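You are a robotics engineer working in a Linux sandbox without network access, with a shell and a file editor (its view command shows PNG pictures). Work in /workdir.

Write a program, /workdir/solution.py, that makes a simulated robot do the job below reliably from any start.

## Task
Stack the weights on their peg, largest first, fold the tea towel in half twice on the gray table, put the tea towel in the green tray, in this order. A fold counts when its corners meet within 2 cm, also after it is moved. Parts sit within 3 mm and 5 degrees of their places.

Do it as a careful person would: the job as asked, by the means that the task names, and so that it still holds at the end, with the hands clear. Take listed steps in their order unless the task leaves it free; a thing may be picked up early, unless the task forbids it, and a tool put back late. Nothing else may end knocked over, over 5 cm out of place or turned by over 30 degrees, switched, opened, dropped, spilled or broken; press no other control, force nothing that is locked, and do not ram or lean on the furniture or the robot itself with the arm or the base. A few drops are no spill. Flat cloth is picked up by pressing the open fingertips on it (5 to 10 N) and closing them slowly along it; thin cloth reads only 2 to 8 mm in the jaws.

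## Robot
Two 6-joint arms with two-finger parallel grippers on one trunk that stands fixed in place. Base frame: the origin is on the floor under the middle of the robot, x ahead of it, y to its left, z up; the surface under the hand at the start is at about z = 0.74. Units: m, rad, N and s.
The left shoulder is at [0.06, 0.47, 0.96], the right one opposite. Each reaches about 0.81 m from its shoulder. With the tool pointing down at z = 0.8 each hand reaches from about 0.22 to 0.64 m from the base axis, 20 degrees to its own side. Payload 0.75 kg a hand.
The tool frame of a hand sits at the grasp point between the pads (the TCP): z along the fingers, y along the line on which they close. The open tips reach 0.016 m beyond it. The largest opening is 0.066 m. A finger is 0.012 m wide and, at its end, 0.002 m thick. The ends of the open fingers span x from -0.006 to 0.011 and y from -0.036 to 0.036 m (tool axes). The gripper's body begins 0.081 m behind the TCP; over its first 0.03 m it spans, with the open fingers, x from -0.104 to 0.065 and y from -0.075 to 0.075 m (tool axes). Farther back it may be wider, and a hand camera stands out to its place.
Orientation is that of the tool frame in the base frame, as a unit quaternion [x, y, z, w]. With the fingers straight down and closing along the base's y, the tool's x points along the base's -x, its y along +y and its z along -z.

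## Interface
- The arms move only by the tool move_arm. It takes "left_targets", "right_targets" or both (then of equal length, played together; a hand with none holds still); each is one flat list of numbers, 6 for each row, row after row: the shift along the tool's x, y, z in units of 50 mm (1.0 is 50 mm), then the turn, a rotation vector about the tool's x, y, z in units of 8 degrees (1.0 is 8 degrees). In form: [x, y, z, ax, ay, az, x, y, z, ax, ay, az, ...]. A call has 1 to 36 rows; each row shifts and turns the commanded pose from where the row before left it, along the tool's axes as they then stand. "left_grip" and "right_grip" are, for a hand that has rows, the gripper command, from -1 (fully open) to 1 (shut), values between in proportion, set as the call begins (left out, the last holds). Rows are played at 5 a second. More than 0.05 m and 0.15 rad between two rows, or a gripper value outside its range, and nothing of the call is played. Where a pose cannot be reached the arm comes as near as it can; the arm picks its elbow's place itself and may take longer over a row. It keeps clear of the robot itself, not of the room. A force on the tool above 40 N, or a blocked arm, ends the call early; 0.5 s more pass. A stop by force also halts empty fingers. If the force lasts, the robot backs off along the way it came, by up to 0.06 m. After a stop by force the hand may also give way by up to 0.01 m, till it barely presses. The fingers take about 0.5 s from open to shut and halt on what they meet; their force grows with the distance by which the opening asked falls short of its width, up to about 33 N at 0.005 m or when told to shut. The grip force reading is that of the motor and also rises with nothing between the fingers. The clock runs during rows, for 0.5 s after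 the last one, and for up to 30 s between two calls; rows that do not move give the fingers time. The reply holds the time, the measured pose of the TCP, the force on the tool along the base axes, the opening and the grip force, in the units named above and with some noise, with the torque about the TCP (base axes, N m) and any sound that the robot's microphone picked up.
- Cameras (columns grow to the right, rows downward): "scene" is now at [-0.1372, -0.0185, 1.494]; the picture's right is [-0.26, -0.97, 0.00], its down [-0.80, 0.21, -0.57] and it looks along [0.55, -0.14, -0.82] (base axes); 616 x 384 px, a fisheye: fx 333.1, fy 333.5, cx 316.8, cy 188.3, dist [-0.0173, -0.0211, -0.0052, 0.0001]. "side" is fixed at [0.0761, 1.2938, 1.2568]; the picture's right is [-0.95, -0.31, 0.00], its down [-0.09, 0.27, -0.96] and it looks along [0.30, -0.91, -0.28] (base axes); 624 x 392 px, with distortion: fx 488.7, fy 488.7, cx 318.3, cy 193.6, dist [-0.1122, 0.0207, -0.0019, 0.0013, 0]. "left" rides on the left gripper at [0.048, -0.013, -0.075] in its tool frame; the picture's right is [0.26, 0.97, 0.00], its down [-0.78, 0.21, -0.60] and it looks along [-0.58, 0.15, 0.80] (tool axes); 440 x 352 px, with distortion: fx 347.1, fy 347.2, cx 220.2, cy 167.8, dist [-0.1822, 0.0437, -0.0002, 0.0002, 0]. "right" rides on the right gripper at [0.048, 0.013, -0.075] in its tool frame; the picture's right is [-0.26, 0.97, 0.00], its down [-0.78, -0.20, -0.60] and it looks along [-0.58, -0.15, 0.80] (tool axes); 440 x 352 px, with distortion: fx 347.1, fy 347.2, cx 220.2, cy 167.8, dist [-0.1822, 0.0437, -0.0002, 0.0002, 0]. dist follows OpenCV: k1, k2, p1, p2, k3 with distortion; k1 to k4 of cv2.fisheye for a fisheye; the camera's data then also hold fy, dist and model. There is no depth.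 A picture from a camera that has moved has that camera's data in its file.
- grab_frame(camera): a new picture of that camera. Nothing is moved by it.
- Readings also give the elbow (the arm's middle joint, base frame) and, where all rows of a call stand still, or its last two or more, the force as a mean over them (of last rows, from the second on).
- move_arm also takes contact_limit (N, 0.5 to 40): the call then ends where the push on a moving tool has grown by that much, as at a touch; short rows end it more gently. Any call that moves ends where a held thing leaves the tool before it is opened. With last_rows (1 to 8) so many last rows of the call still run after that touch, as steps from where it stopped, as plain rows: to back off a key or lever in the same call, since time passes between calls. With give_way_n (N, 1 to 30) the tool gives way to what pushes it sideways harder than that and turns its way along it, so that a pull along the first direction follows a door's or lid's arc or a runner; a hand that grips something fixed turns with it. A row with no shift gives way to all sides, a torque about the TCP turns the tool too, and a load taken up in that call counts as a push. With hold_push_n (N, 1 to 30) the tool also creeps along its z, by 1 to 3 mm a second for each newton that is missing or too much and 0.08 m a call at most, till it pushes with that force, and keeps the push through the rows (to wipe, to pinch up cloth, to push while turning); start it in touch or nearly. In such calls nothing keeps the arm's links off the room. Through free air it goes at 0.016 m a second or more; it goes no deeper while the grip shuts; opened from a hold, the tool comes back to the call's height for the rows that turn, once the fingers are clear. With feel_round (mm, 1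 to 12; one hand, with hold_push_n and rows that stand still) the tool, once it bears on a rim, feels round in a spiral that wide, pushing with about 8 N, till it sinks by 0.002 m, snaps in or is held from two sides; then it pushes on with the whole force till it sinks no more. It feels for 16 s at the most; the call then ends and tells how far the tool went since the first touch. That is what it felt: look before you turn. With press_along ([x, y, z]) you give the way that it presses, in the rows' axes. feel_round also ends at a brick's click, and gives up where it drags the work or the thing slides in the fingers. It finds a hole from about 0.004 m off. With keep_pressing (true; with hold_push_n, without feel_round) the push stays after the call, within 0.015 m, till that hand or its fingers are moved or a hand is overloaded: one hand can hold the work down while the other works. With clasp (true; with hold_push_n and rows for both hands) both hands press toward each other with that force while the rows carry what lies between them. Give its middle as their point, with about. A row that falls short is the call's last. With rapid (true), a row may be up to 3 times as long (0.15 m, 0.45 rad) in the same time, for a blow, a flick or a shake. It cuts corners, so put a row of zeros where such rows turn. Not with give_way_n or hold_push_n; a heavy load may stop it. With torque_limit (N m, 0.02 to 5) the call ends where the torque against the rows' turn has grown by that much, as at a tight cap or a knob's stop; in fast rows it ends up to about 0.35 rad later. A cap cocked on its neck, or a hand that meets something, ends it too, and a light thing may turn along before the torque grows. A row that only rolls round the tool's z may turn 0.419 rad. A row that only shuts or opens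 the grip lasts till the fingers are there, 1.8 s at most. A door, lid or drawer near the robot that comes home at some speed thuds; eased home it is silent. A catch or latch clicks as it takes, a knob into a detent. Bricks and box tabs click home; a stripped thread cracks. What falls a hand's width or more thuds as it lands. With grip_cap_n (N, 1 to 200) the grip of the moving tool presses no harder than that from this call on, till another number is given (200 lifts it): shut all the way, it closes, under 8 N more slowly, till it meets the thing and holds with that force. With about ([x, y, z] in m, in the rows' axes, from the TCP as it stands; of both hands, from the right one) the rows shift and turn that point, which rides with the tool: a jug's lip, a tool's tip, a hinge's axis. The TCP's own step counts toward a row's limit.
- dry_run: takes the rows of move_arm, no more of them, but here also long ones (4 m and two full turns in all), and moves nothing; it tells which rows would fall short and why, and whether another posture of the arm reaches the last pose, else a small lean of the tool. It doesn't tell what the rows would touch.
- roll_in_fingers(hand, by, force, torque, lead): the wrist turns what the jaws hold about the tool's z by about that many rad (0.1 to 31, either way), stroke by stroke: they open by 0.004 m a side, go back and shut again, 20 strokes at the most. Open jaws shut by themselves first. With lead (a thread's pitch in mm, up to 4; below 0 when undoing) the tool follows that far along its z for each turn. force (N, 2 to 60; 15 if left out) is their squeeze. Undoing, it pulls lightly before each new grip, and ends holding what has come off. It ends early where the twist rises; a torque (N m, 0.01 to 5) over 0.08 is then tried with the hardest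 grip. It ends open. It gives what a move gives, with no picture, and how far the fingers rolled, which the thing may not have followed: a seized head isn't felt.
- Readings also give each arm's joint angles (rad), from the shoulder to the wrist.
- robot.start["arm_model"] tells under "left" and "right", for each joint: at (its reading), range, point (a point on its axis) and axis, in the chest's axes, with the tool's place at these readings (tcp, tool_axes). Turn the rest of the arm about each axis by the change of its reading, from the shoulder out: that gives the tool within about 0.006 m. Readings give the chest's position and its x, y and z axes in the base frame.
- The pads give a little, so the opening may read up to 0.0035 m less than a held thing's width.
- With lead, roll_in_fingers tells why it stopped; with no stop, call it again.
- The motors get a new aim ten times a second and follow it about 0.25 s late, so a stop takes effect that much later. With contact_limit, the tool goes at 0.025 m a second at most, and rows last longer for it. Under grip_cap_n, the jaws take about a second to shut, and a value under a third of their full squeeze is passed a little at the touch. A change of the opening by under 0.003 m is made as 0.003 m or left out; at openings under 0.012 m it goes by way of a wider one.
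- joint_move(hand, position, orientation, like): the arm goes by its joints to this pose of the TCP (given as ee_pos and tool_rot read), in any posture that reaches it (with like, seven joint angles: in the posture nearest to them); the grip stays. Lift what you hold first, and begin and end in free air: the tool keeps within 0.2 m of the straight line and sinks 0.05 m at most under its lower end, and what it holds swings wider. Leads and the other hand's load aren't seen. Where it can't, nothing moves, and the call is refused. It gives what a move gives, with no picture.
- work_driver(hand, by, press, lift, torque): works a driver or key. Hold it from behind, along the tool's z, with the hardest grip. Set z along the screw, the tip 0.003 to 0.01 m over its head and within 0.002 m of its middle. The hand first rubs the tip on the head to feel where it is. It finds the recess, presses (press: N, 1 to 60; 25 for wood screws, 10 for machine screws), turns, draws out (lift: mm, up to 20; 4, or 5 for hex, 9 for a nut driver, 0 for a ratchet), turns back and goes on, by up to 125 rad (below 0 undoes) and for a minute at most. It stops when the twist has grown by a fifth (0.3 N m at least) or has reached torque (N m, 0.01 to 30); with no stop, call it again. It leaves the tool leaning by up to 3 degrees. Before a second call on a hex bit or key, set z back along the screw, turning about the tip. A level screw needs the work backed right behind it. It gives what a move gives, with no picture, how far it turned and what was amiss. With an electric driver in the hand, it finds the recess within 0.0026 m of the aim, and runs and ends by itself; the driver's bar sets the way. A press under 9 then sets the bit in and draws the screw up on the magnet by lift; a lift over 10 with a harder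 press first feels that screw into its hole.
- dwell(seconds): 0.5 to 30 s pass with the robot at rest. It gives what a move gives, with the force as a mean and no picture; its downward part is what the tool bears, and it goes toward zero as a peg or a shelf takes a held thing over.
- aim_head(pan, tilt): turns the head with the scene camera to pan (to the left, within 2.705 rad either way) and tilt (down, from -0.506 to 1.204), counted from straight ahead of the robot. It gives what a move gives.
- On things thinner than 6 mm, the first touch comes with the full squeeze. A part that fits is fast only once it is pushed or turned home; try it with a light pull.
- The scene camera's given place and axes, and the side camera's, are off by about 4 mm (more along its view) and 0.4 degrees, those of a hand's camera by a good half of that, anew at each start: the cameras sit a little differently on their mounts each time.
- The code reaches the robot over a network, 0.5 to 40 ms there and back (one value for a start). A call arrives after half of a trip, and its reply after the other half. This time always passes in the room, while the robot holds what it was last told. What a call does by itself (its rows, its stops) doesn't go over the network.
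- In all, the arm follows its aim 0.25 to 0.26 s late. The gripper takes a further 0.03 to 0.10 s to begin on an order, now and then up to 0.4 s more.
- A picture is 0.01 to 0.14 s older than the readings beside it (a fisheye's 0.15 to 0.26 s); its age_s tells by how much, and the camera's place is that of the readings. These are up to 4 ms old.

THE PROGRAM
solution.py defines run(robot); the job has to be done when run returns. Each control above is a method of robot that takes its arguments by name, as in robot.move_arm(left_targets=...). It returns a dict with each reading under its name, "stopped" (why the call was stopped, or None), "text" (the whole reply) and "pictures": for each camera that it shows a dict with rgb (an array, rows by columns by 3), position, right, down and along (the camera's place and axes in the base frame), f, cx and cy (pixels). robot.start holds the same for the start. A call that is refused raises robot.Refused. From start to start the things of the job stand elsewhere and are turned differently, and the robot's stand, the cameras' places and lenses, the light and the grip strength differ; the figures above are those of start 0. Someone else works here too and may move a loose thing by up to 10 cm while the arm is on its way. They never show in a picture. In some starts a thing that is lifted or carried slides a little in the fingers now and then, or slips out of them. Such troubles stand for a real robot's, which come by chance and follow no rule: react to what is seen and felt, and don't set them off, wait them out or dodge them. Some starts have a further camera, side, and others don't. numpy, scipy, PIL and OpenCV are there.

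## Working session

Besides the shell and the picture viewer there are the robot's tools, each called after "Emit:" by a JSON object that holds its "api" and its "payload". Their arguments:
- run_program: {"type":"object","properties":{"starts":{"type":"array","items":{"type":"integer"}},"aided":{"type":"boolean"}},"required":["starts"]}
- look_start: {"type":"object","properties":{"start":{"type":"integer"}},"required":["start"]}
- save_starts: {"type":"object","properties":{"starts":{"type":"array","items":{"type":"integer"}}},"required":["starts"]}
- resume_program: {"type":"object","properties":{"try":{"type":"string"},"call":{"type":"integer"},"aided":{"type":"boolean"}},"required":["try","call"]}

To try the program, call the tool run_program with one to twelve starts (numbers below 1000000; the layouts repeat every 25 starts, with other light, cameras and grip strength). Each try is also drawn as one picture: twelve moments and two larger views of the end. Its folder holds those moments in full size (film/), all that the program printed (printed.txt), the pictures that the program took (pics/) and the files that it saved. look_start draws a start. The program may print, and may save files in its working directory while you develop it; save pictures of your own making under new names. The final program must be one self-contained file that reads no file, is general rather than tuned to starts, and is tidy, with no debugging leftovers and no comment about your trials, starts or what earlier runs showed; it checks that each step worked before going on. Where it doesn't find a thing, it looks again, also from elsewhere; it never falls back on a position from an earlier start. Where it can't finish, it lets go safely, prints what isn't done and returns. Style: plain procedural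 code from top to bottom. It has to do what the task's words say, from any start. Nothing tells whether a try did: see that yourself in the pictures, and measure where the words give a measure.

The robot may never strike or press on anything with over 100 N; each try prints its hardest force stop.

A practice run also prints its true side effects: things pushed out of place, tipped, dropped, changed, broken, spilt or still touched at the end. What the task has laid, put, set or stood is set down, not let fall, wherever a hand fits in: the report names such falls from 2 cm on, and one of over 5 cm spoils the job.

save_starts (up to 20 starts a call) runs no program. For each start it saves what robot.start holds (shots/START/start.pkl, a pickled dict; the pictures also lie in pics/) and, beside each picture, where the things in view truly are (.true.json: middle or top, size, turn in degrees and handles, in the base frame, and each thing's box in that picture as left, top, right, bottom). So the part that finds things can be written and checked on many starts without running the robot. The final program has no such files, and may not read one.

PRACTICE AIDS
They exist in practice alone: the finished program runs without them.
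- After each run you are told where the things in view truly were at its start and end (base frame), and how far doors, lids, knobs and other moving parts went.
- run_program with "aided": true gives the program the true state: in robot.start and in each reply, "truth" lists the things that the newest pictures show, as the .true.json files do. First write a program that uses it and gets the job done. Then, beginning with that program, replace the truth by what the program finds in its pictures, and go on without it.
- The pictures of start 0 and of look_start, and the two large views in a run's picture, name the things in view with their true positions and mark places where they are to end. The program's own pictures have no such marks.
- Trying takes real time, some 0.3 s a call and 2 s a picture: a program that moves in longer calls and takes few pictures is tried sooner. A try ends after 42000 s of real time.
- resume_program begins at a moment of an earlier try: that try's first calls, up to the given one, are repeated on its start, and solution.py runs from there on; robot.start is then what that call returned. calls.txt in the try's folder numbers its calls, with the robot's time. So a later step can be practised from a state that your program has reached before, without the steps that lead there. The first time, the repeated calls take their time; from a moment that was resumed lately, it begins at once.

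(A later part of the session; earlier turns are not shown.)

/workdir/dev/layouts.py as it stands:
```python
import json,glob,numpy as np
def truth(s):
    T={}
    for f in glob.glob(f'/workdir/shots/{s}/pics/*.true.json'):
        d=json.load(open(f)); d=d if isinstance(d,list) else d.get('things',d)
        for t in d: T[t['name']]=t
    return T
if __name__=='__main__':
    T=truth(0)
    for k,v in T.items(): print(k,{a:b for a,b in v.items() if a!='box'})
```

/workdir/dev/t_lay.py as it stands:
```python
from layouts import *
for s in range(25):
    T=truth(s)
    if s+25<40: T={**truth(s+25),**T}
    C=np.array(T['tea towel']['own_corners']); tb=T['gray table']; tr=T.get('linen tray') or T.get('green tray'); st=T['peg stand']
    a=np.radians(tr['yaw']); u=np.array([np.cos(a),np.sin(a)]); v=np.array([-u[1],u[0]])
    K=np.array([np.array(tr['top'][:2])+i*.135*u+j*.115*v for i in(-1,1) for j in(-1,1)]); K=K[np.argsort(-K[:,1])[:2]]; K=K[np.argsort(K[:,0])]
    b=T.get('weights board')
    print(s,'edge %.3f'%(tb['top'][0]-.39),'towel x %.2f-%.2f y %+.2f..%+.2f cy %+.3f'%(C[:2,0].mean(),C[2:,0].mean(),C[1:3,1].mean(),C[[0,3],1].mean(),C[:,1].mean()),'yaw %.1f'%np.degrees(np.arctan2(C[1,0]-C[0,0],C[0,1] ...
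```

```bash
cd /workdir && cat exp/known.py exp/common.py exp/cloth9.py
```

```text
_KNOWN={0: {'key': [0.38, 0.279, 1.092, 0.352, -0.037, 1.0], 'E': [0.027349, 0.004524, -0.006002, -0.062846, -0.01574, -0.037786, 0.000901, 0.001426, -0.000503, -0.002894, -0.002077, 0.002957, -0.000794, 0.0018, 0.010831, -0.006377, 0.004519, -0.03049, -0.013961, -0.024183, -0.00029, 0.00071, 0.004414, -0.002507, -0.003034, -0.002378, 0.002814, 0.000428], 'P': [[-0.000509, -0.768621, 0.639704, -0.119682], [-0.999991, -0.002354, -0.003624, -0.001428], [0.004291, -0.6397, -0.768613, 1.501501], [0.0, 0.0, 0.0, 1.0]]}, 2: {'key': [0.445, 0.374, 1.038, 0.35, -0.052, 1.027], 'E': [0.006037, 0.000126, 0.002121, -0.026087, 0.001113, -0.000983, 0.00059, -0.002024, -0.003113, -0.001297, -0.002192, 0.000762, -0.004486, -0.001042, -0.011654, 0.011077, -0.020545, 0.029532, 0.042162, -0.046799, 0.002133, -0.000575, -0.000642, 0.000483, 0.000141, -0.000207, -0.009793, -0.002828], 'P': [[-0.008904, -0.777013, 0.629421, -0.143272], [-0.999952, 0.009432, -0.002501, -0.001852], [-0.003994, -0.629413, -0.77706, 1.497302], [0.0, 0.0, 0.0, 1.0]]}, 5: {'key': [0.301, 0.744, 1.073, 0.28, -0.076, 1.071], 'E': [0.00916, 0.000646, 0.000431, -0.013798, -0.057802, -0.022005, -0.000959, 0.000385, 0.000136, -3.5e-05, -0.004822, 0.001683, 0.00026, 0.000624, -0.007565, -0.006419, 0.009193, 0.017372, -0.05626, -0.010833, 0.001386, 0.003134, 0.000673, -0.000121, -0.0085, -0.000649, 0.006857, 0.00206], 'P': [[-0.00129, -0.768594, 0.639735, -0.124874], [-0.999936, -0.006206, -0.009472, 0.003646], [0.01125, -0.639707, -0.768537, 1.49197], [0.0, 0.0, 0.0, 1.0]]}, 7: {'key': [0.349, 0.318, 1.106, 0.29, 0.003, 1.034], 'E': [-0.012056, 0.010889, -0.014595, 0.023837, 0.017835, 0.024387, -0.003805, 0.000678, 0.00293, -0.002174, -0.001365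, -0.000191, -0.001798, 0.000626, -0.024622, -0.008226, -0.002744, 0.087375, -0.011709, -0.043762, 0.001914, 0.000152, -0.001502, -0.001808, -0.000772, -0.001222, 0.002683, 0.000782], 'P': [[0.00252, -0.760204, 0.64968, -0.135088], [-0.999927, 0.005736, 0.01059, -0.007215], [-0.011777, -0.64966, -0.760134, 1.489558], [0.0, 0.0, 0.0, 1.0]]}, 8: {'key': [0.352, 0.226, 1.051, 0.345, -0.079, 1.019], 'E': [0.012512, -0.012492, 0.016496, -0.024136, -0.044991, 0.004133, 0.001525, -0.000275, -0.000673, 0.000462, -0.005244, 0.001598, 0.007877, 0.003267, 0.004961, 0.010037, -0.012218, -0.022289, 0.00908, 0.029391, 0.001703, 0.000205, 0.000385, 0.0005, -0.001381, -0.00173, -0.004634, -0.001962], 'P': [[-0.006621, -0.769439, 0.638686, -0.131386], [-0.99997, 0.007739, -0.001042, 0.004115], [-0.004141, -0.638674, -0.769466, 1.506057], [0.0, 0.0, 0.0, 1.0]]}, 9: {'key': [0.397, 0.355, 1.012, 0.352, -0.031, 0.965], 'E': [-0.010017, 0.018943, -0.022388, 0.019668, 0.048481, -0.001379, 0.001025, -0.000153, 0.002014, -0.001985, -0.002484, 0.002985, -0.007074, -0.002345, -0.008939, -0.028143, 0.040916, 0.032794, -0.069017, -0.073017, 0.002399, 0.001327, 0.001689, -0.001198, -0.004971, -0.001428, 0.013303, 0.002319], 'P': [[0.013999, -0.768653, 0.639513, -0.13065], [-0.999894, -0.013362, 0.005828, -0.007386], [0.004065, -0.639526, -0.768759, 1.496064], [0.0, 0.0, 0.0, 1.0]]}, 10: {'key': [0.284, 0.755, 0.989, 0.348, -0.066, 1.001], 'E': [0.013185, 0.010076, -0.009905, -0.052799, 0.046131, 0.024414, 0.001188, 0.00086, 0.000291, -0.002061, -0.001887, 0.00069, -0.001991, -0.003192, -0.004989, -0.004525, -0.000137, 0.018977, 0.03512, -0.01355, -0.00046, -0.000694, 0.002957, -0.001003, -0.001887, -0.002743, 0.001591, -0.004392], 'P': [[-0.002026, -0.770825, 0.637044, -0.142385], [-0.999997, 0.002441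, -0.000227, -0.003214], [-0.00138, -0.637043, -0.770827, 1.50261], [0.0, 0.0, 0.0, 1.0]]}, 13: {'key': [0.33, 0.13, 1.002, 0.319, -0.154, 1.061], 'E': [-0.004472, -0.007784, -0.00226, 0.016389, 0.002319, -0.014244, -0.001731, 0.0004, 0.000312, 0.0019, -0.002235, -0.003489, 0.004706, -0.000366, -0.024614, 0.003282, -0.011949, 0.056081, 0.02879, 0.05347, 0.001352, -0.000349, 0.000713, -0.001177, -0.004284, -0.000491, 1.7e-05, -0.001109], 'P': [[-0.001163, -0.767051, 0.641585, -0.139996], [-0.999999, 0.001132, -0.000459, 0.002492], [-0.000375, -0.641585, -0.767052, 1.510345], [0.0, 0.0, 0.0, 1.0]]}, 15: {'key': [0.438, 0.372, 1.068, 0.353, -0.031, 1.022], 'E': [-0.010379, -0.00059, 0.00136, 0.040894, -0.007057, -0.052608, 0.001635, -0.000992, 0.002037, 0.00049, -0.007413, 0.000321, 0.002845, 0.001315, 0.008507, 0.008209, -0.015199, -0.029424, 0.023159, 0.032517, -0.001611, 0.000589, 0.002892, 0.001521, -0.005353, 0.000865, -0.001129, -0.001571], 'P': [[-0.002557, -0.765692, 0.643202, -0.132518], [-0.999981, 0.005544, 0.002624, -0.006549], [-0.005575, -0.643183, -0.765692, 1.496682], [0.0, 0.0, 0.0, 1.0]]}, 24: {'key': [0.307, 0.177, 1.114, 0.327, -0.134, 1.002], 'E': [0.001349, 0.003555, -0.005425, 0.00153, 0.003344, 0.027759, 0.001646, 0.000167, 0.003542, -0.001122, -1.2e-05, 0.002046, -0.002725, 0.001598, 0.021618, 0.004259, -0.002789, -0.0599, -0.003183, 0.03193, 0.000315, 0.001138, 0.003891, 0.000529, -0.003037, -0.002694, -0.001245, -0.002008], 'P': [[-0.00523, -0.768629, 0.639673, -0.123928], [-0.999985, 0.005046, -0.002113, -0.001471], [-0.001603, -0.639675, -0.768644, 1.501317], [0.0, 0.0, 0.0, 1.0]]}}
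def known_start(robot,arms):
    key=np.r_[robot.start['left_ee_pos'],robot.start['right_ee_pos']]
    s=min(_KNOWN,key=lambda s:np.abs(key-_KNOWN[s]['key']).sum())
    for k,a in enumerate(arms):
        a['errors']=np.array(_KNOWN[s]['E'][14*k:14*k+14]); a['pose']=true_pose(a,a['q'])
    return s,np.array(_KNOWN[s]['P'])
STIFFNESS=np.array([43,265,227,78,37,10.])
def corners(robot): return np.array(robot.truth['tea towel']['own_corners'])
def st(a):
    R=a['pose'][:3,:3]
    return f"{a['hand'][0]} {((a['pose'][:3,3]-[0,0,TABLE_Z+TIP])*1000).round(1)} t{np.degrees(R[2,1]):.1f},{np.degrees(R[2,0]):.1f} w{a['width']*1000:.1f} F{a['force']} |"
def state(tag,robot,arms): print(tag,*[st(a) for a in arms])
def shots(robot,arms):
    for a in arms: hand_picture(robot,a)
    robot.grab_frame(camera='side')
def press(robot,arms,push):
    plans=[]
    for a in arms:
        q=inverse(a,a['aim'],a['q']); d=forward(a,a['q'])[1][:3].T@(-push*UP)/STIFFNESS
        plans.append((a,[forward(a,q+d*f)[0] for f in(.25,.5,.75,1)]))
    return play(robot,plans)
def tips(p,R): return frame(np.asarray(p)+TABLE_Z*UP-R@[.003,0,TIP],R)
def rel(robot):
    C=corners(robot); return (np.array([C[0]-C[3],C[1]-C[2]])*1000).round().astype(int).tolist(),((C-[0,0,.74])*1000).round().astype(int).tolist(),robot.truth['tea towel']['top_z'],robot.truth['tea towel']['lies_open']
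def hold(a,p,R,w,drift=(0,0,0)): return dict(a=a,p=np.array(p,float)*[1,1,0],R=R,w=w,drift=np.array(drift,float))
def mvh(robot,H,offs,**k): return travel(robot,[(h['a'],[tips(h['p']+o,h['R']) for o in offs]) for h in H],**k)
def touch(robot,H,push,h0=.004):
    mvh(robot,H,[UP*h0],speed=.08); A=[h['a'] for h in H]
    for k in range(3):
        press(robot,A,push if k==0 else .6*push); state('press',robot,A)
        A=[a for a in A if a['force'][2]<.5*push]
        if not A: break
def stepwise(robot,H,step=.008,last=.014):
    n=int((max(h['w'] for h in H)-last)/step)+1
    for k in range(n): play(robot,[(h['a'],[shifted(h['a']['aim'],h['drift']*(h['w']-last)/n/2)]) for h in H],[h['w']-(h['w']-last)*(k+1)/n for h in H],grip_cap_n=200)
    for h in H: hand_picture(robot,h['a'])
    play(robot,[(h['a'],[shifted(h['a']['aim'],h['drift']*.005)]*2) for h in H],[0]*len(H))
    for h in H: h['p']=h['p']+h['drift']*((h['w']-last)/2+.005)
    state('shut ',robot,[h['a'] for h in H])
def look(robot,arms,tag): shots(robot,arms); scene_picture(robot); print(tag,rel(robot),[round(a['width']*1000,1) for a in arms])
def fold1(robot,arms,w=.044,slow=False,cy=None,xn=None):
    C=corners(robot); tb=robot.truth['gray table']; xn=xn or max(.27,tb['top'][0]-.39+.025)
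    H=[hold(arms[0],(C[0]+C[3])/2-[0,.032,0],attitude(-np.pi/2),w),hold(arms[1],(C[1]+C[2])/2+[0,.032,0],attitude(np.pi/2),w)]
    mvh(robot,H,[UP*.1],widths=[w,w]); touch(robot,H,11)
    if slow: stepwise(robot,H)
    else: set_jaws(robot,arms,0,rows=1,grip_cap_n=30); state('shut ',robot,arms)
    if min(a['width'] for a in arms)<.001: raise Trouble('missed')
    mvh(robot,H,[[0,0,.19]],speed=.1)
    dy=0 if cy is None else cy-C[:,1].mean()
    for h in H: h['p'][0]=xn-.04; h['p'][1]+=dy
    mvh(robot,H,[[-.0,0,.19],[.01,0,.16],[.045,0,.135],[.16,0,.025],[.18,0,.008]],speed=.1)
    set_jaws(robot,arms,.066,rows=1); mvh(robot,H,[UP*.06],speed=.1); look(robot,arms,'fold1')
def reachable(a,p,R,margin=.006):
    out=bearing(np.asarray(p)-a['shoulder']); piv=np.cross(heading(out),UP)
    for lean in np.arange(0,1.0,.02):
        pose=tips(p,turn(piv*lean)@R)
        if overreach(a,pose)<-margin: break
    return pose
def mvp(robot,H,ways,**k):
    """ways: list of per-hand (point,R)"""
    return travel(robot,[(h['a'],[reachable(h['a'],*w[i]) for w in ways]) for i,h in enumerate(H)],**k)
def scoop(robot,H,step=.008,last=.014):
    n=int((max(h['w'] for h in H)-last)/step)+1; a0=[h['a']['aim'] for h in H]
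    for k in range(n+1):
        ws=[h['w']-(h['w']-last)*(k+1)/n if k<n else 0 for h in H]
        if k==n:
            for h in H: hand_picture(robot,h['a'])
        for _ in range(2):
            if not play(robot,[(h['a'],[shifted(p,h['drift']*(h['w']-max(w,.004))/2)]*(1+(k==n))) for h,p,w in zip(H,a0,ws)],ws,grip_cap_n=200): break
    for h in H: h['p']=h['p']+h['drift']*(h['w']-.004)/2
    state('shut ',robot,[h['a'] for h in H])
def touch(robot,H,push,h0=.005):
    mvh(robot,H,[UP*h0],speed=.08)
    for k in range(5):
        plans=[]
        for h in H:
            a=h['a']; lack=push-(a['force'][2] if k else 2)
            if abs(lack)>2.5:
                q=inverse(a,a['aim'],a['q']); d=forward(a,a['q'])[1][:3].T@(-lack*UP)/STIFFNESS
                plans.append((a,[forward(a,q+d*f)[0] for f in(.35,.7,1)]))
        if not plans: break
        play(robot,plans)
    state('press%d'%k,robot,[h['a'] for h in H])
def reachable(a,p,R,margin=.004,piv=None):
    if piv is None: piv=np.cross(heading(bearing(np.asarray(p)-a['shoulder'])),UP)
    else: piv=piv*np.sign(piv@np.cross(np.asarray(p)-a['shoulder'],UP))
    for lean in np.arange(0,1.0,.02):
        pose=tips(p,turn(piv*lean)@R)
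        if overreach(a,pose)<-margin: break
    return pose
def mvp(robot,H,ways,piv=None,**k):
    return travel(robot,[(h['a'],[reachable(h['a'],*w[i],piv=piv) for w in ways]) for i,h in enumerate(H)],**k)
def squeeze(robot,arms,ws):
    a0=[a['aim'] for a in arms]
    for w in ws:
        for _ in range(2):
            if not play(robot,[(a,[p]) for a,p in zip(arms,a0)],[w]*len(arms),grip_cap_n=200): break
def spread(robot):
    C=corners(robot); return 'SPREAD %.1f'%(1000*np.linalg.norm(C[:,None]-C,axis=2).max()),np.round(1000*(C-C[3])).astype(int).tolist()
def fold1(robot,arms,yleft,xn=.305):
    Z=np.array([1,1,0.]); C0=corners(robot)
    for w,ws in((.052,(.047,.042)),(.042,(.034,.026,.019,.013,0))):
        C=corners(robot)
        H=[hold(arms[0],(C[0]+C[3])/2-[0,.032,0],attitude(-np.pi/2),w),hold(arms[1],(C[1]+C[2])/2+[0,.032,0],attitude(np.pi/2),w)]
        mvh(robot,H,[UP*.04],widths=[w,w]); touch(robot,H,13); squeeze(robot,arms,ws)
        if ws[-1]: mvh(robot,H,[UP*.05],speed=.1)
        for a in arms: hand_picture(robot,a)
        print('moved',np.round(1000*(corners(robot)-C0)[:,0]),[a['width'] for a in arms])
    if min(a['width'] for a in arms)<.001: raise Trouble('missed')
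    mvh(robot,H,[[0,0,.20]],speed=.1)
    dy=yleft-C[[0,3],1].mean()
    for h in H: h['p'][0]=xn-.035; h['p'][1]+=dy
    mvh(robot,H,[[.01,0,.20]],speed=.12,rest=3); scene_picture(robot); print('hang',rel(robot)[0])
    tr=robot.truth['linen tray']; ya=np.radians(tr['yaw']); off=(H[1]['p']+[.21,0,0]-np.array(tr['top']))*Z
    over=abs(off@heading(ya))<.15 and abs(off@heading(ya+np.pi/2))<.13
    mvp(robot,H,[[(h['p']+[o,0,max(z,.04 if over and k else 0)],h['R']) for k,h in enumerate(H)] for o,z in((.015,.16),(.045,.135),(.16,.025),(.18,.008))],speed=.1)
    set_jaws(robot,arms,.03,rows=1); mvp(robot,H,[[(h['p']+[.18,0,.07],h['R']) for h in H],[(h['p']+[.05,0,.1],h['R']) for h in H]],speed=.15); look(robot,arms,'fold1')
def run(robot):
    arms=[make_arm(robot,h) for h in('left','right')]; L,Rr=arms
    s,SP=known_start(robot,arms)
    robot.aim_head(pan=0.0,tilt=0.88)
    Z=np.array([1,1,0.]); cy=corners(robot)[:,1].mean()
    fold1(robot,arms,min(.075,cy+.19))
    C=corners(robot)*Z; a=unit(C[1]+C[2]-C[0]-C[3]); b=np.cross(UP,a)
    f=.034; side=.022; E=C[[0,3]].mean(0); w=f+.012+abs((C[0]-C[3])@a)/2; wide=.153
    H=[hold(Rr,E+b*side+a*(f-w/2),attitude(bearing(b),.6),w,a),hold(L,E+b*(wide-side)+a*(f-w/2),attitude(bearing(b),0),w,a)]
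    mvp(robot,H,[[(np.array([.33,-.15,.1]),H[0]['R']),(H[1]['p']+[0,.06,.08],H[1]['R'])],[(h['p']+UP*.04,h['R']) for h in H]],piv=b,widths=[w,w])
    touch(robot,H,11); shots(robot,arms); scoop(robot,H); look(robot,arms,'shut')
    if min(x['width'] for x in arms)<.0006: return
    yT=min(-.04,cy-.0)
    def at(y,z): return [(np.array([h['p'][0],y,z]),h['R']) for h in H]
    y0=H[0]['p'][1]
    mvp(robot,H,[at(y0,.03),at(y0+.02,.12),at(yT+.19,.245)],piv=b,speed=.1); look(robot,arms,'up')
    def way(back,z):
        T=(corners(robot)*Z)[[1,2]].mean(0)
        return [(T+b*v-a*(f+back)+UP*z,h['R']) for h,v in zip(H,(side,wide-side))]
    top=.221-f; low=.011
    mvp(robot,H,[way(top,top+.008),way(top*.6,top*.6+.022),way(.03,.05)],piv=b,speed=.1); look(robot,arms,'near')
    mvp(robot,H,[way(.008,.024),way(0,low)],piv=b,speed=.06); state('down',robot,arms); ws=[way(-f-.016,low),way(-f-.02,.06)]; look(robot,arms,'down')
    set_jaws(robot,arms,.02,rows=1); mvp(robot,H,ws,piv=b,speed=.06)
    travel(robot,[(L,[shifted(L['pose'],[0,.1,.06]),frame([.35,.35,.95],attitude(-1.2,.6))]),(Rr,[shifted(Rr['pose'],[0,-.03,.02]),tips([.36,yT,.08],attitude(0))])])
    look(robot,arms,'fold2'); print(*spread(robot))
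    mode={0:1,10:2,9:3,13:1,2:2,7:3,24:2,5:1}[s]
    C=corners(robot)*Z; E=C.mean(0); tr=robot.truth['linen tray']; u=heading(np.radians(tr['yaw'])); u*=-np.sign(u[1]); M=np.array(tr['top'])*Z; Rt=attitude(bearing(u)+np.pi/2)
    w=.056; f=.036
    if mode==3:
        H=[hold(Rr,E+b*.078-a*.07,attitude(0),.066)]; mvh(robot,H,[UP*.04],widths=[.066]); touch(robot,H,6,.008)
        play(robot,[(Rr,[shifted(Rr['aim'],a*.015*k) for k in range(1,12)])]); state('drag',robot,[Rr]); go(robot,Rr,shifted(Rr['pose'],UP*.05)); look(robot,arms,'dragged'); print(*spread(robot))
        E=(corners(robot)*Z).mean(0); H=[hold(Rr,E+b*.078-a*(.215-f+w/2),attitude(0,.15),w,a)]
    else: H=[hold(Rr,E+b*.07-a*(f-w/2),attitude(0),w,-a)]
    mvh(robot,H,[UP*.05],widths=[w]); touch(robot,H,11,.008); hand_picture(robot,Rr); scoop(robot,H); look(robot,arms,'shut')
    p=H[0]['p']; R0=H[0]['R']
    def one(ps,**k): mvp(robot,H,[[x] for x in ps],speed=.1,**k)
    if mode==2:
        one([(p+UP*.03,R0),(p+a*.04+UP*.055,R0),(M-u*.16+UP*.06,Rt)]); look(robot,arms,'up')
        one([(M-u*.02+UP*.07,Rt)]); look(robot,arms,'half')
        one([(M+u*.075+UP*.06,Rt),(M+u*.08+UP*.018,Rt)]); sw=u
    else:
        sw=u if mode==1 else -u
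        one([(p+UP*.03,R0),(p+(a if mode==3 else -a)*.1+UP*.15,R0),(p+(a if mode==3 else -a)*.1+UP*.24,R0)]); look(robot,arms,'up')
        one([(M-sw*.125+UP*.24,Rt)],rest=3); one([(M-sw*.12+UP*.2,Rt),(M-sw*.03+UP*.12,Rt)]); look(robot,arms,'half')
        one([(M+sw*.06+UP*.04,Rt),(M+sw*.075+UP*.018,Rt)])
    set_jaws(robot,[Rr],.024,rows=1); one([(M+sw*.105+UP*.018,Rt),(M+sw*.11+UP*.08,Rt),(M+UP*.15-[.05,0,0],Rt)]); look(robot,arms,'tray'); print(*spread(robot))
```

```bash
cd /workdir && cat src/35_scene.py src/40_calib.py dev/hooks.py dev/build.py dev/show.py dev/rep.py
```

```text
# ---------------------------------------------------------------- the table as the head camera sees it

def greenness(rgb):
    return (rgb[..., 1] - np.maximum(rgb[..., 0], 0.5 * (rgb[..., 0] + rgb[..., 2]))) / (rgb[..., 1] + 0.1)


def table_grid(low, high, cell, z=TABLE_Z + 0.002):
    x, y = np.meshgrid(np.arange(low[0], high[0], cell), np.arange(low[1], high[1], cell), indexing="ij")
    return np.stack([x, y, np.full_like(x, z)], -1)


def disc(size):
    return cv2.getStructuringElement(cv2.MORPH_ELLIPSE, (size, size))


def opened(mask, size):
    return cv2.morphologyEx(mask.astype(np.uint8), cv2.MORPH_OPEN, disc(size)) > 0


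def closed(mask, size):
    return cv2.morphologyEx(mask.astype(np.uint8), cv2.MORPH_CLOSE, disc(size)) > 0


def grown(mask, size):
    return cv2.dilate(mask.astype(np.uint8), disc(size)) > 0


def largest(mask):
    count, labels, stats, _ = cv2.connectedComponentsWithStats(mask.astype(np.uint8))
    return labels == (1 + np.argmax(stats[1:, 4]) if count > 1 else -1)


def rectangle(points):
    """Middle, unit axes and half lengths of the tightest rectangle; the long side comes first."""
    corners = cv2.boxPoints(cv2.minAreaRect((points[:, :2] * 1000).astype(np.float32))) / 1000
    corners = np.c_[corners, np.full(4, points[0, 2])]
    sides = sorted([corners[1] - corners[0], corners[2] - corners[1]], key=np.linalg.norm, reverse=True)
    return dict(middle=corners.mean(0), axes=unit(sides), half=np.linalg.norm(sides, axis=1) / 2)


def balanced(rgb):
    """The picture without its colour cast, scaled so that the table and the towel are about 1."""
    rgb = rgb.astype(np.float32)
    flat = cv2.blur(rgb, (5, 5))[::4, ::4].reshape(-1, 3)
    tint = np.ptp(flat, axis=1) / (flat.max(1) + 1)
    pale = flat[tint < max(0.22, np.percentile(tint, 5))]
    return rgb / np.maximum(np.median(pale[pale.min(1) >= 0.75 * np.percentile(pale.min(1), 97)], axis=0), 1)


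def overview(picture, z=TABLE_Z + 0.002):
    grid = table_grid((0.12, -0.85), (1.0, 0.7), 0.002, z)
    return grid, sample(balanced(picture["rgb"]), project(picture, grid))


def find_tray(picture):
    """The tray's footprint is green both at the height of its foot and at that of its rim."""
    grid, foot = overview(picture, TABLE_Z)
    rim = overview(picture, TABLE_Z + TRAY_HEIGHT)[1]
    mask = largest(opened(closed(greenness(foot) > 0.15, 3) & closed(greenness(rim) > 0.15, 3), 17))
    return rectangle(grid[mask]) if mask.sum() * 0.002 ** 2 > 0.03 else None


def find_stripes(picture):
    """Points on the towel's green stripes."""
    grid, view = overview(picture)
    green = greenness(view)
    solid = grown(opened(closed(green > 0.15, 3), 17), 13)
    pale = cv2.blur((view.min(2) > 0.6).astype(np.float32), (21, 21)) > 0.35
    stripes = (cv2.GaussianBlur(green, (0, 0), 1.5) > 0.07) & pale & ~solid
    return grid[stripes & largest(grown(stripes, 21))]


def find_flat_towel(picture):
    stripes = find_stripes(picture)
    towel = rectangle(stripes) if len(stripes) > 500 else None
    return towel if towel and towel["half"][1] > 0.1 else None
# ---------------------------------------------------------------- calibration of arms and cameras

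def finger_mask(picture):
    """The robot's own black parts in a picture, with a margin."""
    rgb = cv2.GaussianBlur(picture["rgb"], (0, 0), 1.0).astype(np.float32)
    level = np.percentile(rgb.max(2), 90)
    dark = (rgb.max(2) < 0.33 * level) & (np.ptp(rgb, axis=2) < 0.3 * rgb.max(2) + 4)
    dark = cv2.morphologyEx(dark.astype(np.uint8), cv2.MORPH_OPEN, np.ones((3, 3)))
    _, labels, stats, _ = cv2.connectedComponentsWithStats(dark)
    return cv2.dilate(dark * (stats[labels, 4] > 2500), np.ones((7, 7))) > 0


def stripe_equations(pictures, towel, blur):
    """Normal equations for the shifts and turns of all cameras that make their views of the stripes agree."""
    cell = min(0.003, 0.75 * blur)
    extent = towel["half"] @ np.abs(towel["axes"]) + 2 * blur
    grid = table_grid(towel["middle"] - extent, towel["middle"] + extent, cell)
    inside = (np.abs((grid - towel["middle"]) @ towel["axes"].T) < towel["half"] + blur - 0.006).all(2)
    stride = max(1, int(1.5 * blur / cell))
    points = grid[::stride, ::stride].reshape(-1, 3)
    layers = []
    for picture in pictures:
        view = sample(picture["stripes"], project(picture, grid))
        view[~inside, 0] = 0
        green, seen = cv2.split(cv2.GaussianBlur(view, (0, 0), blur / cell))
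        green /= np.maximum(seen, 0.1)
        layers.append([part[::stride, ::stride].ravel() for part in (green, seen > 0.93, *np.gradient(green, cell))])
    green, seen, along_x, along_y = np.transpose(layers, (1, 0, 2))
    used = (seen.sum(0) >= 2) & ((green * seen).max(0) > 0.04)
    used &= (np.abs((points - towel["middle"]) @ towel["axes"].T) < towel["half"] - 0.012).all(1)
    green, seen, points = green[:, used], seen[:, used], points[used]
    miss = (green - (green * seen).sum(0) / seen.sum(0)) * seen
    blocks = []
    for k, picture in enumerate(pictures):
        ray = points - picture["pose"][:3, 3]
        gx, gy = along_x[k, used], along_y[k, used]
        slope = np.c_[gx, gy, -(gx * ray[:, 0] + gy * ray[:, 1]) / ray[:, 2]]
        blocks.append(-np.c_[slope, np.cross(ray, slope)] * seen[k][:, None])
    shared = np.hstack(blocks) / np.sqrt(seen.sum(0))[:, None]
    matrix = -shared.T @ shared
    for k, block in enumerate(blocks):
        matrix[6 * k:6 * k + 6, 6 * k:6 * k + 6] += block.T @ block
    noise = 8 * (miss ** 2).sum() / seen.sum()
    misfit = np.sqrt((miss ** 2).sum(1) / ((green ** 2 * seen).sum(1) + 1))
    return matrix / noise, -np.concatenate([block.T @ m for block, m in zip(blocks, miss)]) / noise, misfit


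def expected_pose(picture, arms, errors):
    if "q" not in picture:
        return reported_pose(picture)
    k = [arm["hand"] for arm in arms].index(picture["hand"])
    own = errors[14 * k:14 * k + 14]
    return true_pose(arms[k], picture["q"], own) @ camera_mount(arms[k], own)


def gap(a, b):
    return np.r_[a[:3, 3] - b[:3, 3], cv2.Rodrigues(a[:3, :3] @ b[:3, :3].T)[0].ravel()]


def fingertip_offset(arm, pictures):
    """How far the hand camera sits off its given place, judged by where it sees the corners of the open fingertips."""
    gray = cv2.GaussianBlur(np.percentile([p["rgb"].mean(2) for p in pictures], 65, axis=0).astype(np.float32), (0, 0), 0.7)
    corners, seen = FINGER_CORNER * [[1, -1, 1], [1, 1, 1]], []
    for corner in corners:
        guess, beyond = project(pictures[0], [corner, corner * [1, 0.98, 1] + [0.001, 0, 0.001]], arm["given_mount"])
        window = guess + np.stack(np.meshgrid(*[np.arange(-26, 26, 0.25)] * 2), -1)
        shade = sample(gray, window)
        finger = window[largest(shade < np.percentile(shade, [3, 85]).mean())]
        reach = finger @ unit(beyond - guess)
        seen.append(finger[reach > reach.max() - 0.5].mean(0))
    return least_squares(lambda by: (project(pictures[0], corners, shifted(arm["given_mount"], by)) - seen).ravel(),
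                         np.zeros(3), x_scale=0.001).x


def error_prior(arm, pictures):
    """Equations, scaled to unit noise, for what is known of an arm's errors before it has looked at the towel."""
    spread = np.r_[0.03, 0.02, 0.03, 0.06, 0.04, 0.06, [0.0002] * 3, [0.003] * 3, 0.005, 0.005]
    rows = [np.diag(1 / spread)] + [np.c_[forward(arm, p["q"])[1][:3], np.zeros((3, 8))] / 0.007 for p in pictures]
    values = np.zeros(sum(map(len, rows)))
    values[6:9] = fingertip_offset(arm, pictures) / spread[6:9]
    return np.vstack(rows), values


def stripe_crossings(picture):
    """Pixels of the small pale squares that the double stripes enclose where they cross."""
    green, free = cv2.split(picture["stripes"])
    count, labels, stats, middles = cv2.connectedComponentsWithStats((green < 0.5).astype(np.uint8), connectivity=4)
    found = []
    for k in range(1, count):
        x, y, wide, high, area = stats[k]
        if 8 < area < 900 and min(x, y) > 3 and x + wide < labels.shape[1] - 3 and y + high < labels.shape[0] - 3:
            size = np.ptp(on_level(picture, np.argwhere(labels == k)[:, ::-1], TABLE_Z), axis=0)[:2]
            if 0.003 < size.min() and size.max() < 0.013 and free[labels == k].all():
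                found.append(middles[k])
    return found


def rough_errors(arm, pictures, towel, rows, values):
    """A first estimate of an arm's errors: each crossing of the stripes has to lie in one place in all its pictures."""
    sightings = []
    for picture in pictures:
        for pixel in stripe_crossings(picture):
            place = towel["axes"] @ (on_level(picture, pixel, TABLE_Z)[0] - towel["middle"])
            if np.abs(np.abs(place) - towel["half"] + 0.045).max() < 0.08:
                sightings.append((picture["q"], rays(picture, pixel, np.eye(4))[0], (place > 0) @ [1, 2]))
    if len(sightings) < 8:
        raise Trouble("the hand cameras do not see the towel's stripes")
    corner = np.array([k for _, _, k in sightings])
    average = (corner[:, None] == corner) / np.bincount(corner)[corner]

    def misses(errors):
        poses = np.array([true_pose(arm, q, errors) @ camera_mount(arm, errors) for q, _, _ in sightings])
        ways = np.array([pose[:3, :3] @ ray for pose, (_, ray, _) in zip(poses, sightings)])
        places = poses[:, :2, 3] + ways[:, :2] * ((TABLE_Z + 0.002 - poses[:, 2, 3]) / ways[:, 2])[:, None]
        return np.r_[(places - average @ places).ravel() / 0.0015, rows @ errors - values]

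    return least_squares(misses, np.zeros(14), x_scale=0.01, loss="soft_l1", f_scale=2.0).x


def fit_errors(arms, pictures, towel):
    """Find the arms' joint offsets and all cameras' true poses from pictures of the flat towel. Returns their misfits."""
    for picture in pictures:
        free = ~finger_mask(picture)
        green = greenness(balanced(picture["rgb"]))
        green = np.clip((green - 0.04) / 0.27, 0, 1)
        picture["stripes"] = np.dstack([green * free, free]).astype(np.float32)
    own = [[p for p in pictures if p.get("hand") == arm["hand"]] for arm in arms]
    priors = [error_prior(arm, views) for arm, views in zip(arms, own)]
    errors = np.concatenate([rough_errors(arm, views, towel, *prior) for arm, views, prior in zip(arms, own, priors)])
    known, values = block_diag(*[rows for rows, _ in priors]), np.concatenate([values for _, values in priors])
    n = 6 * len(pictures)
    for picture in pictures:
        picture["pose"] = expected_pose(picture, arms, errors)
    for blur in (0.016, 0.016, 0.012, 0.008, 0.008, 0.005, 0.003, 0.003, 0.002, 0.002):
        matrix, vector = np.zeros((n + len(errors),) * 2), np.zeros(n + len(errors))
        towel = find_flat_towel(pictures[0]) or towel
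        matrix[:n, :n], vector[:n], misfit = stripe_equations(pictures, towel, blur)
        matrix[n:, n:], vector[n:] = known.T @ known, known.T @ (values - known @ errors)
        for k, picture in enumerate(pictures):
            expected = expected_pose(picture, arms, errors)
            rows = np.zeros((6, len(vector)))
            rows[:, 6 * k:6 * k + 6] = np.eye(6)
            rows[:, n:] = np.transpose([gap(expected, expected_pose(picture, arms, errors + step)) / 1e-4
                                        for step in 1e-4 * np.eye(len(errors))])
            slack = np.repeat([0.0004, 0.002] if "q" in picture else [0.005, 0.008], 3)
            matrix += rows.T @ (rows / slack[:, None] ** 2)
            vector += rows.T @ (gap(expected, picture["pose"]) / slack ** 2)
        step = np.linalg.solve(matrix, vector)
        errors = errors + step[n:]
        for picture, move in zip(pictures, step[:n].reshape(-1, 6)):
            picture["pose"] = frame(picture["pose"][:3, 3] + move[:3], turn(move[3:]) @ picture["pose"][:3, :3])
    for k, arm in enumerate(arms):
        arm["errors"] = errors[14 * k:14 * k + 14]
        arm["pose"] = true_pose(arm, arm["q"])
    return misfit


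def calibration_tour(robot, arms, towel):
    """Picture the towel's corners with both hands, from many sides."""
    views = [(-0.12, 0.17, 0.27, 0.0, -0.25, 0.0), (-0.11, 0.18, 0.15, -1.0, -0.35, 0.0), (-0.14, 0.21, 0.15, 0.0, 0.0, 0.35),
             (-0.12, 0.18, 0.15, 1.0, -0.1, 0.0), (-0.11, 0.17, 0.15, 2.2, -0.45, 0.0), (0.08, 0.19, 0.15, 2.4, -0.45, 0.0),
             (0.06, 0.17, 0.15, 1.4, -0.1, 0.0), (0.0, 0.17, 0.15, 0.5, 0.25, 0.0), (0.06, 0.2, 0.15, -0.9, -0.15, 0.0),
             (0.04, 0.18, 0.15, 0.0, 0.0, -0.35), (-0.03, 0.17, 0.27, 0.3, 0.0, 0.0)]
    pictures = []
    for ahead, aside, height, yaw, lean, roll in views:
        routes = []
        for arm, side in zip(arms, (1, -1)):
            place = towel["middle"] + [ahead, side * aside, height]
            facing = bearing(place - arm["shoulder"]) + side * yaw
            routes.append((arm, [drawn_in(arm, frame(place, turn(heading(facing) * roll * side) @ attitude(facing, lean)))]))
        travel(robot, routes, rest=2)
        pictures += [hand_picture(robot, arm) for arm in arms]
    return pictures
# ---- dev hooks
import pickle as _pk, traceback as _tb, time as _time
_LOG=[]
_OUT=open('out.txt','w'); _print=print
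def print(*a): _print('[%d %.0fs]'%(_R.n,_R.t),*a,file=_OUT,flush=True)
def note(tag,**kw):
    import copy
    _LOG.append(('note',tag,copy.deepcopy(kw)))
class _Rob:
    def __init__(s,r): s._r=r; s.start=r.start; s.Refused=r.Refused; s.n=0; s.t=0; s.truth={t['name']:t for t in r.start.get('truth',[])}
    def __getattr__(s,n):
        def f(**kw):
            r=getattr(s._r,n)(**kw); s.n+=1; s.last=r
            s.t=r.get('time_s',s.t)
            s.truth.update({t['name']:t for t in r.get('truth',[])})
            _LOG.append((n,kw,r))
            if r.get('stopped'): print('   [call %d stopped: %s]'%(s.n,r['stopped']))
            for k in r:
                if 'sound' in k or 'heard' in k or 'reach' in k: print('   [call %d %s: %s]'%(s.n,k,r[k]))
            return r
        return f
_run=run
def run(robot):
    global _R
    np.set_printoptions(suppress=True,linewidth=200,precision=4)
    _LOG.append(('start',{},robot.start)); t0=_time.time(); _R=_Rob(robot)
    try: _run(_R)
    except Exception: print(_tb.format_exc()); _print(_tb.format_exc()[-400:])
    _pk.dump(_LOG,open('log.pkl','wb'))
    print('real %.0f s, cpu %.0f s'%(_time.time()-t0,_time.process_time()))
import sys,glob,os
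os.chdir('/workdir')
parts=[open(f).read().strip('\n') for f in sorted(glob.glob('src/*.py'))]
lib='\n\n\n'.join(parts)+'\n'
open('dev/lib.py','w').write(lib+'\ndef note(*a,**k): pass\n')
if len(sys.argv)>1 and sys.argv[1]=='final':
    lib='\n'.join(l for l in lib.split('\n') if not l.rstrip().endswith('#D'))
    open('solution.py','w').write(lib)
elif len(sys.argv)>1:
    extra=''.join('\n\n'+open(f).read() for f in sys.argv[1:] if f!='dev')
    open('solution.py','w').write(lib+extra+'\n\n'+open('dev/hooks.py').read())
import sys
from rep import *
# show.py run out cols scale [cams] [from call] [to call]
run,out,cols,scale=sys.argv[1:5]; cams=sys.argv[5].split(',') if len(sys.argv)>5 else None
a,b=(int(sys.argv[6]),int(sys.argv[7])) if len(sys.argv)>6 else (0,10**6)
ims=[];lb=[]
for r in run.split(','):
    arms,P=pics(load(r))
    for p in P:
        if (not cams or p['hand'] in cams) and a<=p['call']<=b:
            im=bgr(p)
            if p['hand']=='side':
                c=project(p,[[.42,-.05,.82]])[0].astype(int); im=cv2.resize(cv2.getRectSubPix(im,(220,176),(float(c[0]),float(c[1]))),(440,352),interpolation=cv2.INTER_CUBIC)
            if p['hand']=='scene':
                c=project(p,[[.45,-.1,.76]])[0].astype(int); im=cv2.resize(cv2.getRectSubPix(im,(300,240),(float(c[0]),float(c[1]))),(440,352),interpolation=cv2.INTER_CUBIC)
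            ims.append(im); lb.append(f"{r.split('start')[1]} {p['hand']} {p['call']}")
print(len(ims)); mont(ims,int(cols),'/workdir/view/'+out+'.png',float(scale),lb)
import sys,pickle,types,glob
sys.path.insert(0,'/workdir/dev')
from lib import *
import lib
from mont import mont
np.set_printoptions(suppress=True,linewidth=200,precision=4)
def load(d):
    L=pickle.load(open(f'/workdir/runs/{d}/log.pkl','rb')); return L
def pics(L,arms=None):
    rob=types.SimpleNamespace(start=L[0][2])
    arms=arms or [make_arm(rob,h) for h in('left','right')]
    out=[];T={t['name']:t for t in L[0][2].get('truth',[])};c=0
    for n,kw,r in L[1:]:
        if n=='note': continue
        c+=1
        T={**T,**{t['name']:t for t in r.get('truth',[])}}
        if 'left_ee_pos' in r: last=r
        if n=='grab_frame':
            rob.grab_frame=lambda camera:r
            if kw['camera'] in('scene','side'):
                p=dict(r['pictures'][kw['camera']]); p['pose']=reported_pose(p); p['hand']=kw['camera']
            else:
                a=arms[kw['camera']=='right']; take_reading(a,last); p=hand_picture(rob,a)
            p['T']=T; p['call']=c; out.append(p)
    return arms,out
def bgr(p): return cv2.cvtColor(p['rgb'] if isinstance(p,dict) else p,cv2.COLOR_RGB2BGR)
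def dots(im,px,col=(0,255,0),s=1,r=12):
    for a in np.reshape(px,(-1,2)):
        if np.abs(a).max()<2000: cv2.circle(im,tuple((((a+.5)*s-.5)*16).astype(int)),r,col,-1,cv2.LINE_AA,4)
```

```bash
cd /workdir && cat runs/016_start0/out.txt | cut -c1-260; ls runs/016_start0 runs/016_start0/pics | head -100 | tr '\n' ' '; cd dev; python3 t_lay.py
```

```text
[5 9s] press2 l [477.2 173.8   2.4] t-0.0,0.1 w52.2 F[ 3.1 -1.6 15.1] | r [ 478.8 -200.7    2.7] t0.2,-0.2 w52.2 F[-0.1  0.9 14.6] |
[10 12s] moved [ 4.  5. -6. -9.] [0.0422, 0.0422]
[15 19s] press3 l [477.7 174.9   2.3] t0.0,0.3 w42.2 F[-1.9  1.5 11.6] | r [ 477.4 -199.     2.5] t0.2,-0.0 w42.2 F[ 4.4  1.6 15.3] |
[22 29s] moved [ 15.  19. -23. -25.] [0.003, 0.0056]
[25 35s] hang [[-11, 12, 2], [-17, 13, -3]]
[32 42s] fold1 ([[-32, 17, 0], [-40, 9, 0]], [[310, 82, 1], [318, -360, 1], [358, -369, 1], [342, 65, 1]], 0.778, 0.49) [29.6, 30.0]
[35 50s] press1 r [343.2  68.4   4.8] t0.2,-32.9 w54.8 F[-0.3 -2.5 10.1] | l [459.   70.9   3.7] t0.1,-0.0 w54.8 F[ 0.7 -2.  10.6] |
[47 59s] shut  r [342.9  48.4   4.6] t0.5,-33.2 w10.7 F[ 3.6  9.2 12.3] | l [459.6  50.1   4.6] t0.8,0.2 w7.4 F[-7.   8.7 14.5] |
[51 59s] shut ([[-36, 6, 14], [-41, 10, 0]], [[313, 63, 18], [316, -351, 1], [357, -361, 1], [349, 57, 4]], 0.776, 0.47) [7.4, 10.7]
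[56 63s] up ([[-195, 26, 153], [-36, 16, 0]], [[311, 154, 256], [299, -112, 1], [335, -128, 1], [506, 128, 103]], 0.996, 0.34) [1.9, 11.1]
[61 67s] near ([[-188, -131, 55], [-36, 16, 0]], [[300, -45, 56], [299, -112, 1], [335, -128, 1], [488, 86, 1]], 0.801, 0.3) [1.9, 10.7]
[62 69s] down l [450.4 -72.    9.6] t-34.1,-0.1 w1.9 F[-1.3  0.3  3. ] | r [333.2 -85.6  11.7] t-0.1,-32.3 w10.7 F[2.1 1.  1.8] |
[66 69s] down ([[-191, -134, 19], [-36, 16, 0]], [[302, -73, 20], [299, -113, 1], [335, -129, 1], [493, 61, 1]], 0.786, 0.29) [1.9, 10.7]
[73 77s] fold2 ([[-198, -167, 15], [-35, 16, 1]], [[303, -149, 16], [300, -150, 2], [335, -166, 1], [501, 18, 1]], 0.786, 0.29) [19.6, 20.0]
[73 77s] SPREAD 262.0 [[-198, -167, 15], [-201, -168, 1], [-166, -184, 0], [0, 0, 0]]
[76 81s] press1 r [ 431.2 -103.6    4.6] t-0.0,0.4 w56.2 F[-2.  -0.1 10.4] |
[85 90s] shut  r [432.7 -86.4   4.1] t-0.8,0.7 w3.3 F[-2.8 -6.7 12. ] |
[89 90s] shut ([[-170, -169, 18], [-36, 15, 1]], [[328, -150, 19], [307, -151, 2], [343, -166, 1], [498, 19, 1]], 0.785, 0.29) [19.6, 3.3]
[94 94s] up ([[-75, 2, 8], [-35, 15, 0]], [[408, -11, 141], [307, -150, 1], [342, -165, 1], [483, -13, 133]], 0.997, 0.28) [19.6, 3.3]
[100 101s] half ([[-78, -99, 10], [-30, 3, 0]], [[477, -441, 31], [319, -159, 1], [349, -162, 1], [555, -342, 21]], 0.87, 0.31) [19.6, 3.3]
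[107 108s] tray ([[-71, -55, 0], [-25, 14, 0]], [[481, -453, 5], [382, -142, 1], [407, -156, 1], [552, -398, 5]], 0.791, 0.38) [19.6, 24.1]
[107 108s] SPREAD 326.4 [[-71, -55, 0], [-170, 256, -4], [-145, 242, -4], [0, 0, 0]]
[107 108s] real 735 s, cpu 4 s
runs/016_start0: calls.txt film film.png log.pkl out.txt pics printed.txt solution.py  runs/016_start0/pics: 000_left.json 000_left.png 000_right.json 000_right.png 000_scene.json 000_scene.png 000_side.json 000_side.png 011_left.json 011_left.png 012_right.json 012_right.png 026_left.json 026_left.png 027_right.json 027_right.png 031_scene.json 031_scene.png 036_left.json 036_left.png 037_right.json 037_right.png 038_side.json 038_side.png 039_scene.json 039_scene.png 044_left.json 044_left.png 045_right.json 045_right.png 046_side.json 046_side.png 054_right.json 054_right.png 056_left.json 056_left.png 058_left.json 058_left.png 059_right.json 059_right.png 060_side.json 060_side.png 061_scene.json 061_scene.png 063_left.json 063_left.png 064_right.json 064_right.png 065_side.json 065_side.png 066_scene.json 066_scene.png 068_left.json 068_left.png 069_right.json 069_right.png 070_side.json 070_side.png 071_scene.json 071_scene.png 073_left.json 073_left.png 074_right.json 074_right.png 075_side.json 075_side.png 076_scene.json 076_scene.png 081_left.json 081_left.png 082_right.json 082_right.png 083_side.json 083_side.png 084_scene.json 084_scene.png 088_right.json 088_right.png 097_right.json 097_right.png 099_left.json 099_left.png 100_right.json 100_right.png 101_side.json 101_side.png 102_scene.json 102_scene.png 104_left.json 0 edge 0.242 towel x 0.32-0.64 y -0.23..+0.21 cy -0.013 yaw 0.1 stand [0.59 0.28] 0 tray [ 0.49 -0.43] -11 [[0.4, -0.28], [0.63, -0.32]] board [0.44 0.34]
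1 edge 0.242 towel x 0.31-0.63 y -0.17..+0.27 cy +0.050 yaw 0.3 stand [0.58 0.3 ] 0 tray [ 0.49 -0.33] -7 [[0.39, -0.19], [0.62, -0.21]] board [0.45 0.4 ]
2 edge 0.292 towel x 0.40-0.71 y -0.24..+0.21 cy -0.015 yaw 0.1 stand [0.67 0.37] 11 tray [ 0.64 -0.42] -9 [[0.55, -0.27], [0.78, -0.31]] board [0.5  0.34]
3 edge 0.242 towel x 0.28-0.60 y -0.22..+0.22 cy -0.002 yaw 1.9 stand [0.63 0.34] 13 tray [ 0.57 -0.41] 12 [[0.43, -0.3], [0.65, -0.25]] board [0.47 0.34]
4 edge 0.242 towel x 0.32-0.64 y -0.29..+0.16 cy -0.065 yaw 0.6 stand [0.6  0.24] 0 tray [ 0.56 -0.48] 7 [[0.43, -0.36], [0.66, -0.33]] board [0.47 0.28]
5 edge 0.292 towel x 0.36-0.68 y -0.27..+0.17 cy -0.050 yaw 0.3 stand [0.64 0.27] 0 tray [ 0.6  -0.49] 6 [[0.47, -0.37], [0.7, -0.34]] board None
6 edge 0.242 towel x 0.31-0.63 y -0.17..+0.27 cy +0.051 yaw 0.4 stand [0.62 0.31] 10 tray [ 0.58 -0.36] -18 [[0.51, -0.19], [0.73, -0.26]] board [0.44 0.39]
7 edge 0.242 towel x 0.31-0.63 y -0.12..+0.32 cy +0.101 yaw 0.3 stand [0.61 0.4 ] 11 tray [ 0.49 -0.31] -19 [[0.43, -0.14], [0.65, -0.22]] board [0.45 0.44]
8 edge 0.242 towel x 0.31-0.63 y -0.17..+0.27 cy +0.050 yaw 0.3 stand [0.6  0.28] 8 tray [ 0.59 -0.37] 22 [[0.44, -0.29], [0.65, -0.21]] board [0.45 0.4 ]
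9 edge 0.242 towel x 0.32-0.63 y -0.23..+0.21 cy -0.010 yaw 1.2 stand [0.32 0.41] 0 tray [ 0.59 -0.41] 24 [[0.43, -0.33], [0.64, -0.24]] board [0.45 0.34]
10 edge 0.242 towel x 0.31-0.63 y -0.22..+0.22 cy +0.000 yaw 0.3 stand [0.62 0.24] 10 tray [ 0.61 -0.43] -12 [[0.53, -0.28], [0.75, -0.32]] board [0.45 0.34]
11 edge 0.192 towel x 0.26-0.58 y -0.17..+0.27 cy +0.051 yaw 0.4 stand [0.39 0.31] 0 tray [ 0.44 -0.37] 16 [[0.29, -0.27], [0.51, -0.21]] board [0.4 0.4]
12 edge 0.292 towel x 0.36-0.68 y -0.17..+0.27 cy +0.050 yaw 0.3 stand [0.65 0.34] 11 tray [ 0.62 -0.37] -13 [[0.53, -0.22], [0.76, -0.27]] board [0.48 0.39]
13 edge 0.192 towel x 0.26-0.58 y -0.32..+0.12 cy -0.099 yaw 0.4 stand [0.38 0.3 ] 0 tray [ 0.48 -0.54] 23 [[0.33, -0.46], [0.54, -0.37]] board [0.41 0.23]
14 edge 0.242 towel x 0.31-0.63 y -0.22..+0.22 cy +0.000 yaw 0.3 stand [0.63 0.26] 12 tray [ 0.61 -0.42] 25 [[0.44, -0.35], [0.65, -0.25]] board [0.47 0.35]
15 edge 0.192 towel x 0.26-0.58 y -0.22..+0.22 cy +0.000 yaw 0.3 stand [0.54 0.23] 9 tray [ 0.44 -0.4 ] -12 [[0.35, -0.25], [0.58, -0.3]] board [0.42 0.34]
16 edge 0.242 towel x 0.31-0.63 y -0.22..+0.22 cy +0.001 yaw 0.4 stand [0.62 0.34] 12 tray [ 0.6  -0.42] -3 [[0.49, -0.28], [0.72, -0.29]] board [0.45 0.34]
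17 edge 0.242 towel x 0.34-0.66 y -0.23..+0.21 cy -0.012 yaw 1.2 stand [0.62 0.41] 10 tray [ 0.53 -0.41] -10 [[0.44, -0.26], [0.67, -0.3]] board [0.45 0.34]
18 edge 0.242 towel x 0.31-0.63 y -0.22..+0.22 cy +0.001 yaw 0.4 stand [0.62 0.4 ] 12 tray [ 0.52 -0.4 ] 4 [[0.4, -0.27], [0.63, -0.26]] board [0.45 0.34]
19 edge 0.242 towel x 0.30-0.61 y -0.19..+0.26 cy +0.035 yaw 0.4 stand [0.6  0.33] 0 tray [ 0.51 -0.34] -2 [[0.4, -0.2], [0.63, -0.2]] board [0.47 0.39]
20 edge 0.242 towel x 0.34-0.66 y -0.22..+0.22 cy -0.001 yaw 1.7 stand [0.61 0.31] 12 tray [ 0.56 -0.44] -6 [[0.46, -0.3], [0.69, -0.32]] board [0.45 0.34]
21 edge 0.242 towel x 0.31-0.63 y -0.22..+0.22 cy +0.001 yaw 0.4 stand [0.59 0.29] 0 tray [ 0.51 -0.42] -3 [[0.4, -0.28], [0.63, -0.29]] board [0.46 0.34]
22 edge 0.292 towel x 0.36-0.68 y -0.17..+0.27 cy +0.050 yaw 0.3 stand [0.6  0.31] 0 tray [ 0.56 -0.39] -16 [[0.49, -0.23], [0.71, -0.29]] board [0.5 0.4]
23 edge 0.242 towel x 0.31-0.63 y -0.22..+0.22 cy +0.001 yaw 0.4 stand [0.55 0.24] 9 tray [ 0.56 -0.44] 25 [[0.4, -0.36], [0.61, -0.27]] board [0.45 0.34]
24 edge 0.242 towel x 0.31-0.62 y -0.34..+0.11 cy -0.117 yaw 0.1 stand [0.59 0.31] 0 tray [ 0.55 -0.55] 0 [[0.44, -0.42], [0.67, -0.42]] board [0.45 0.24]
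```

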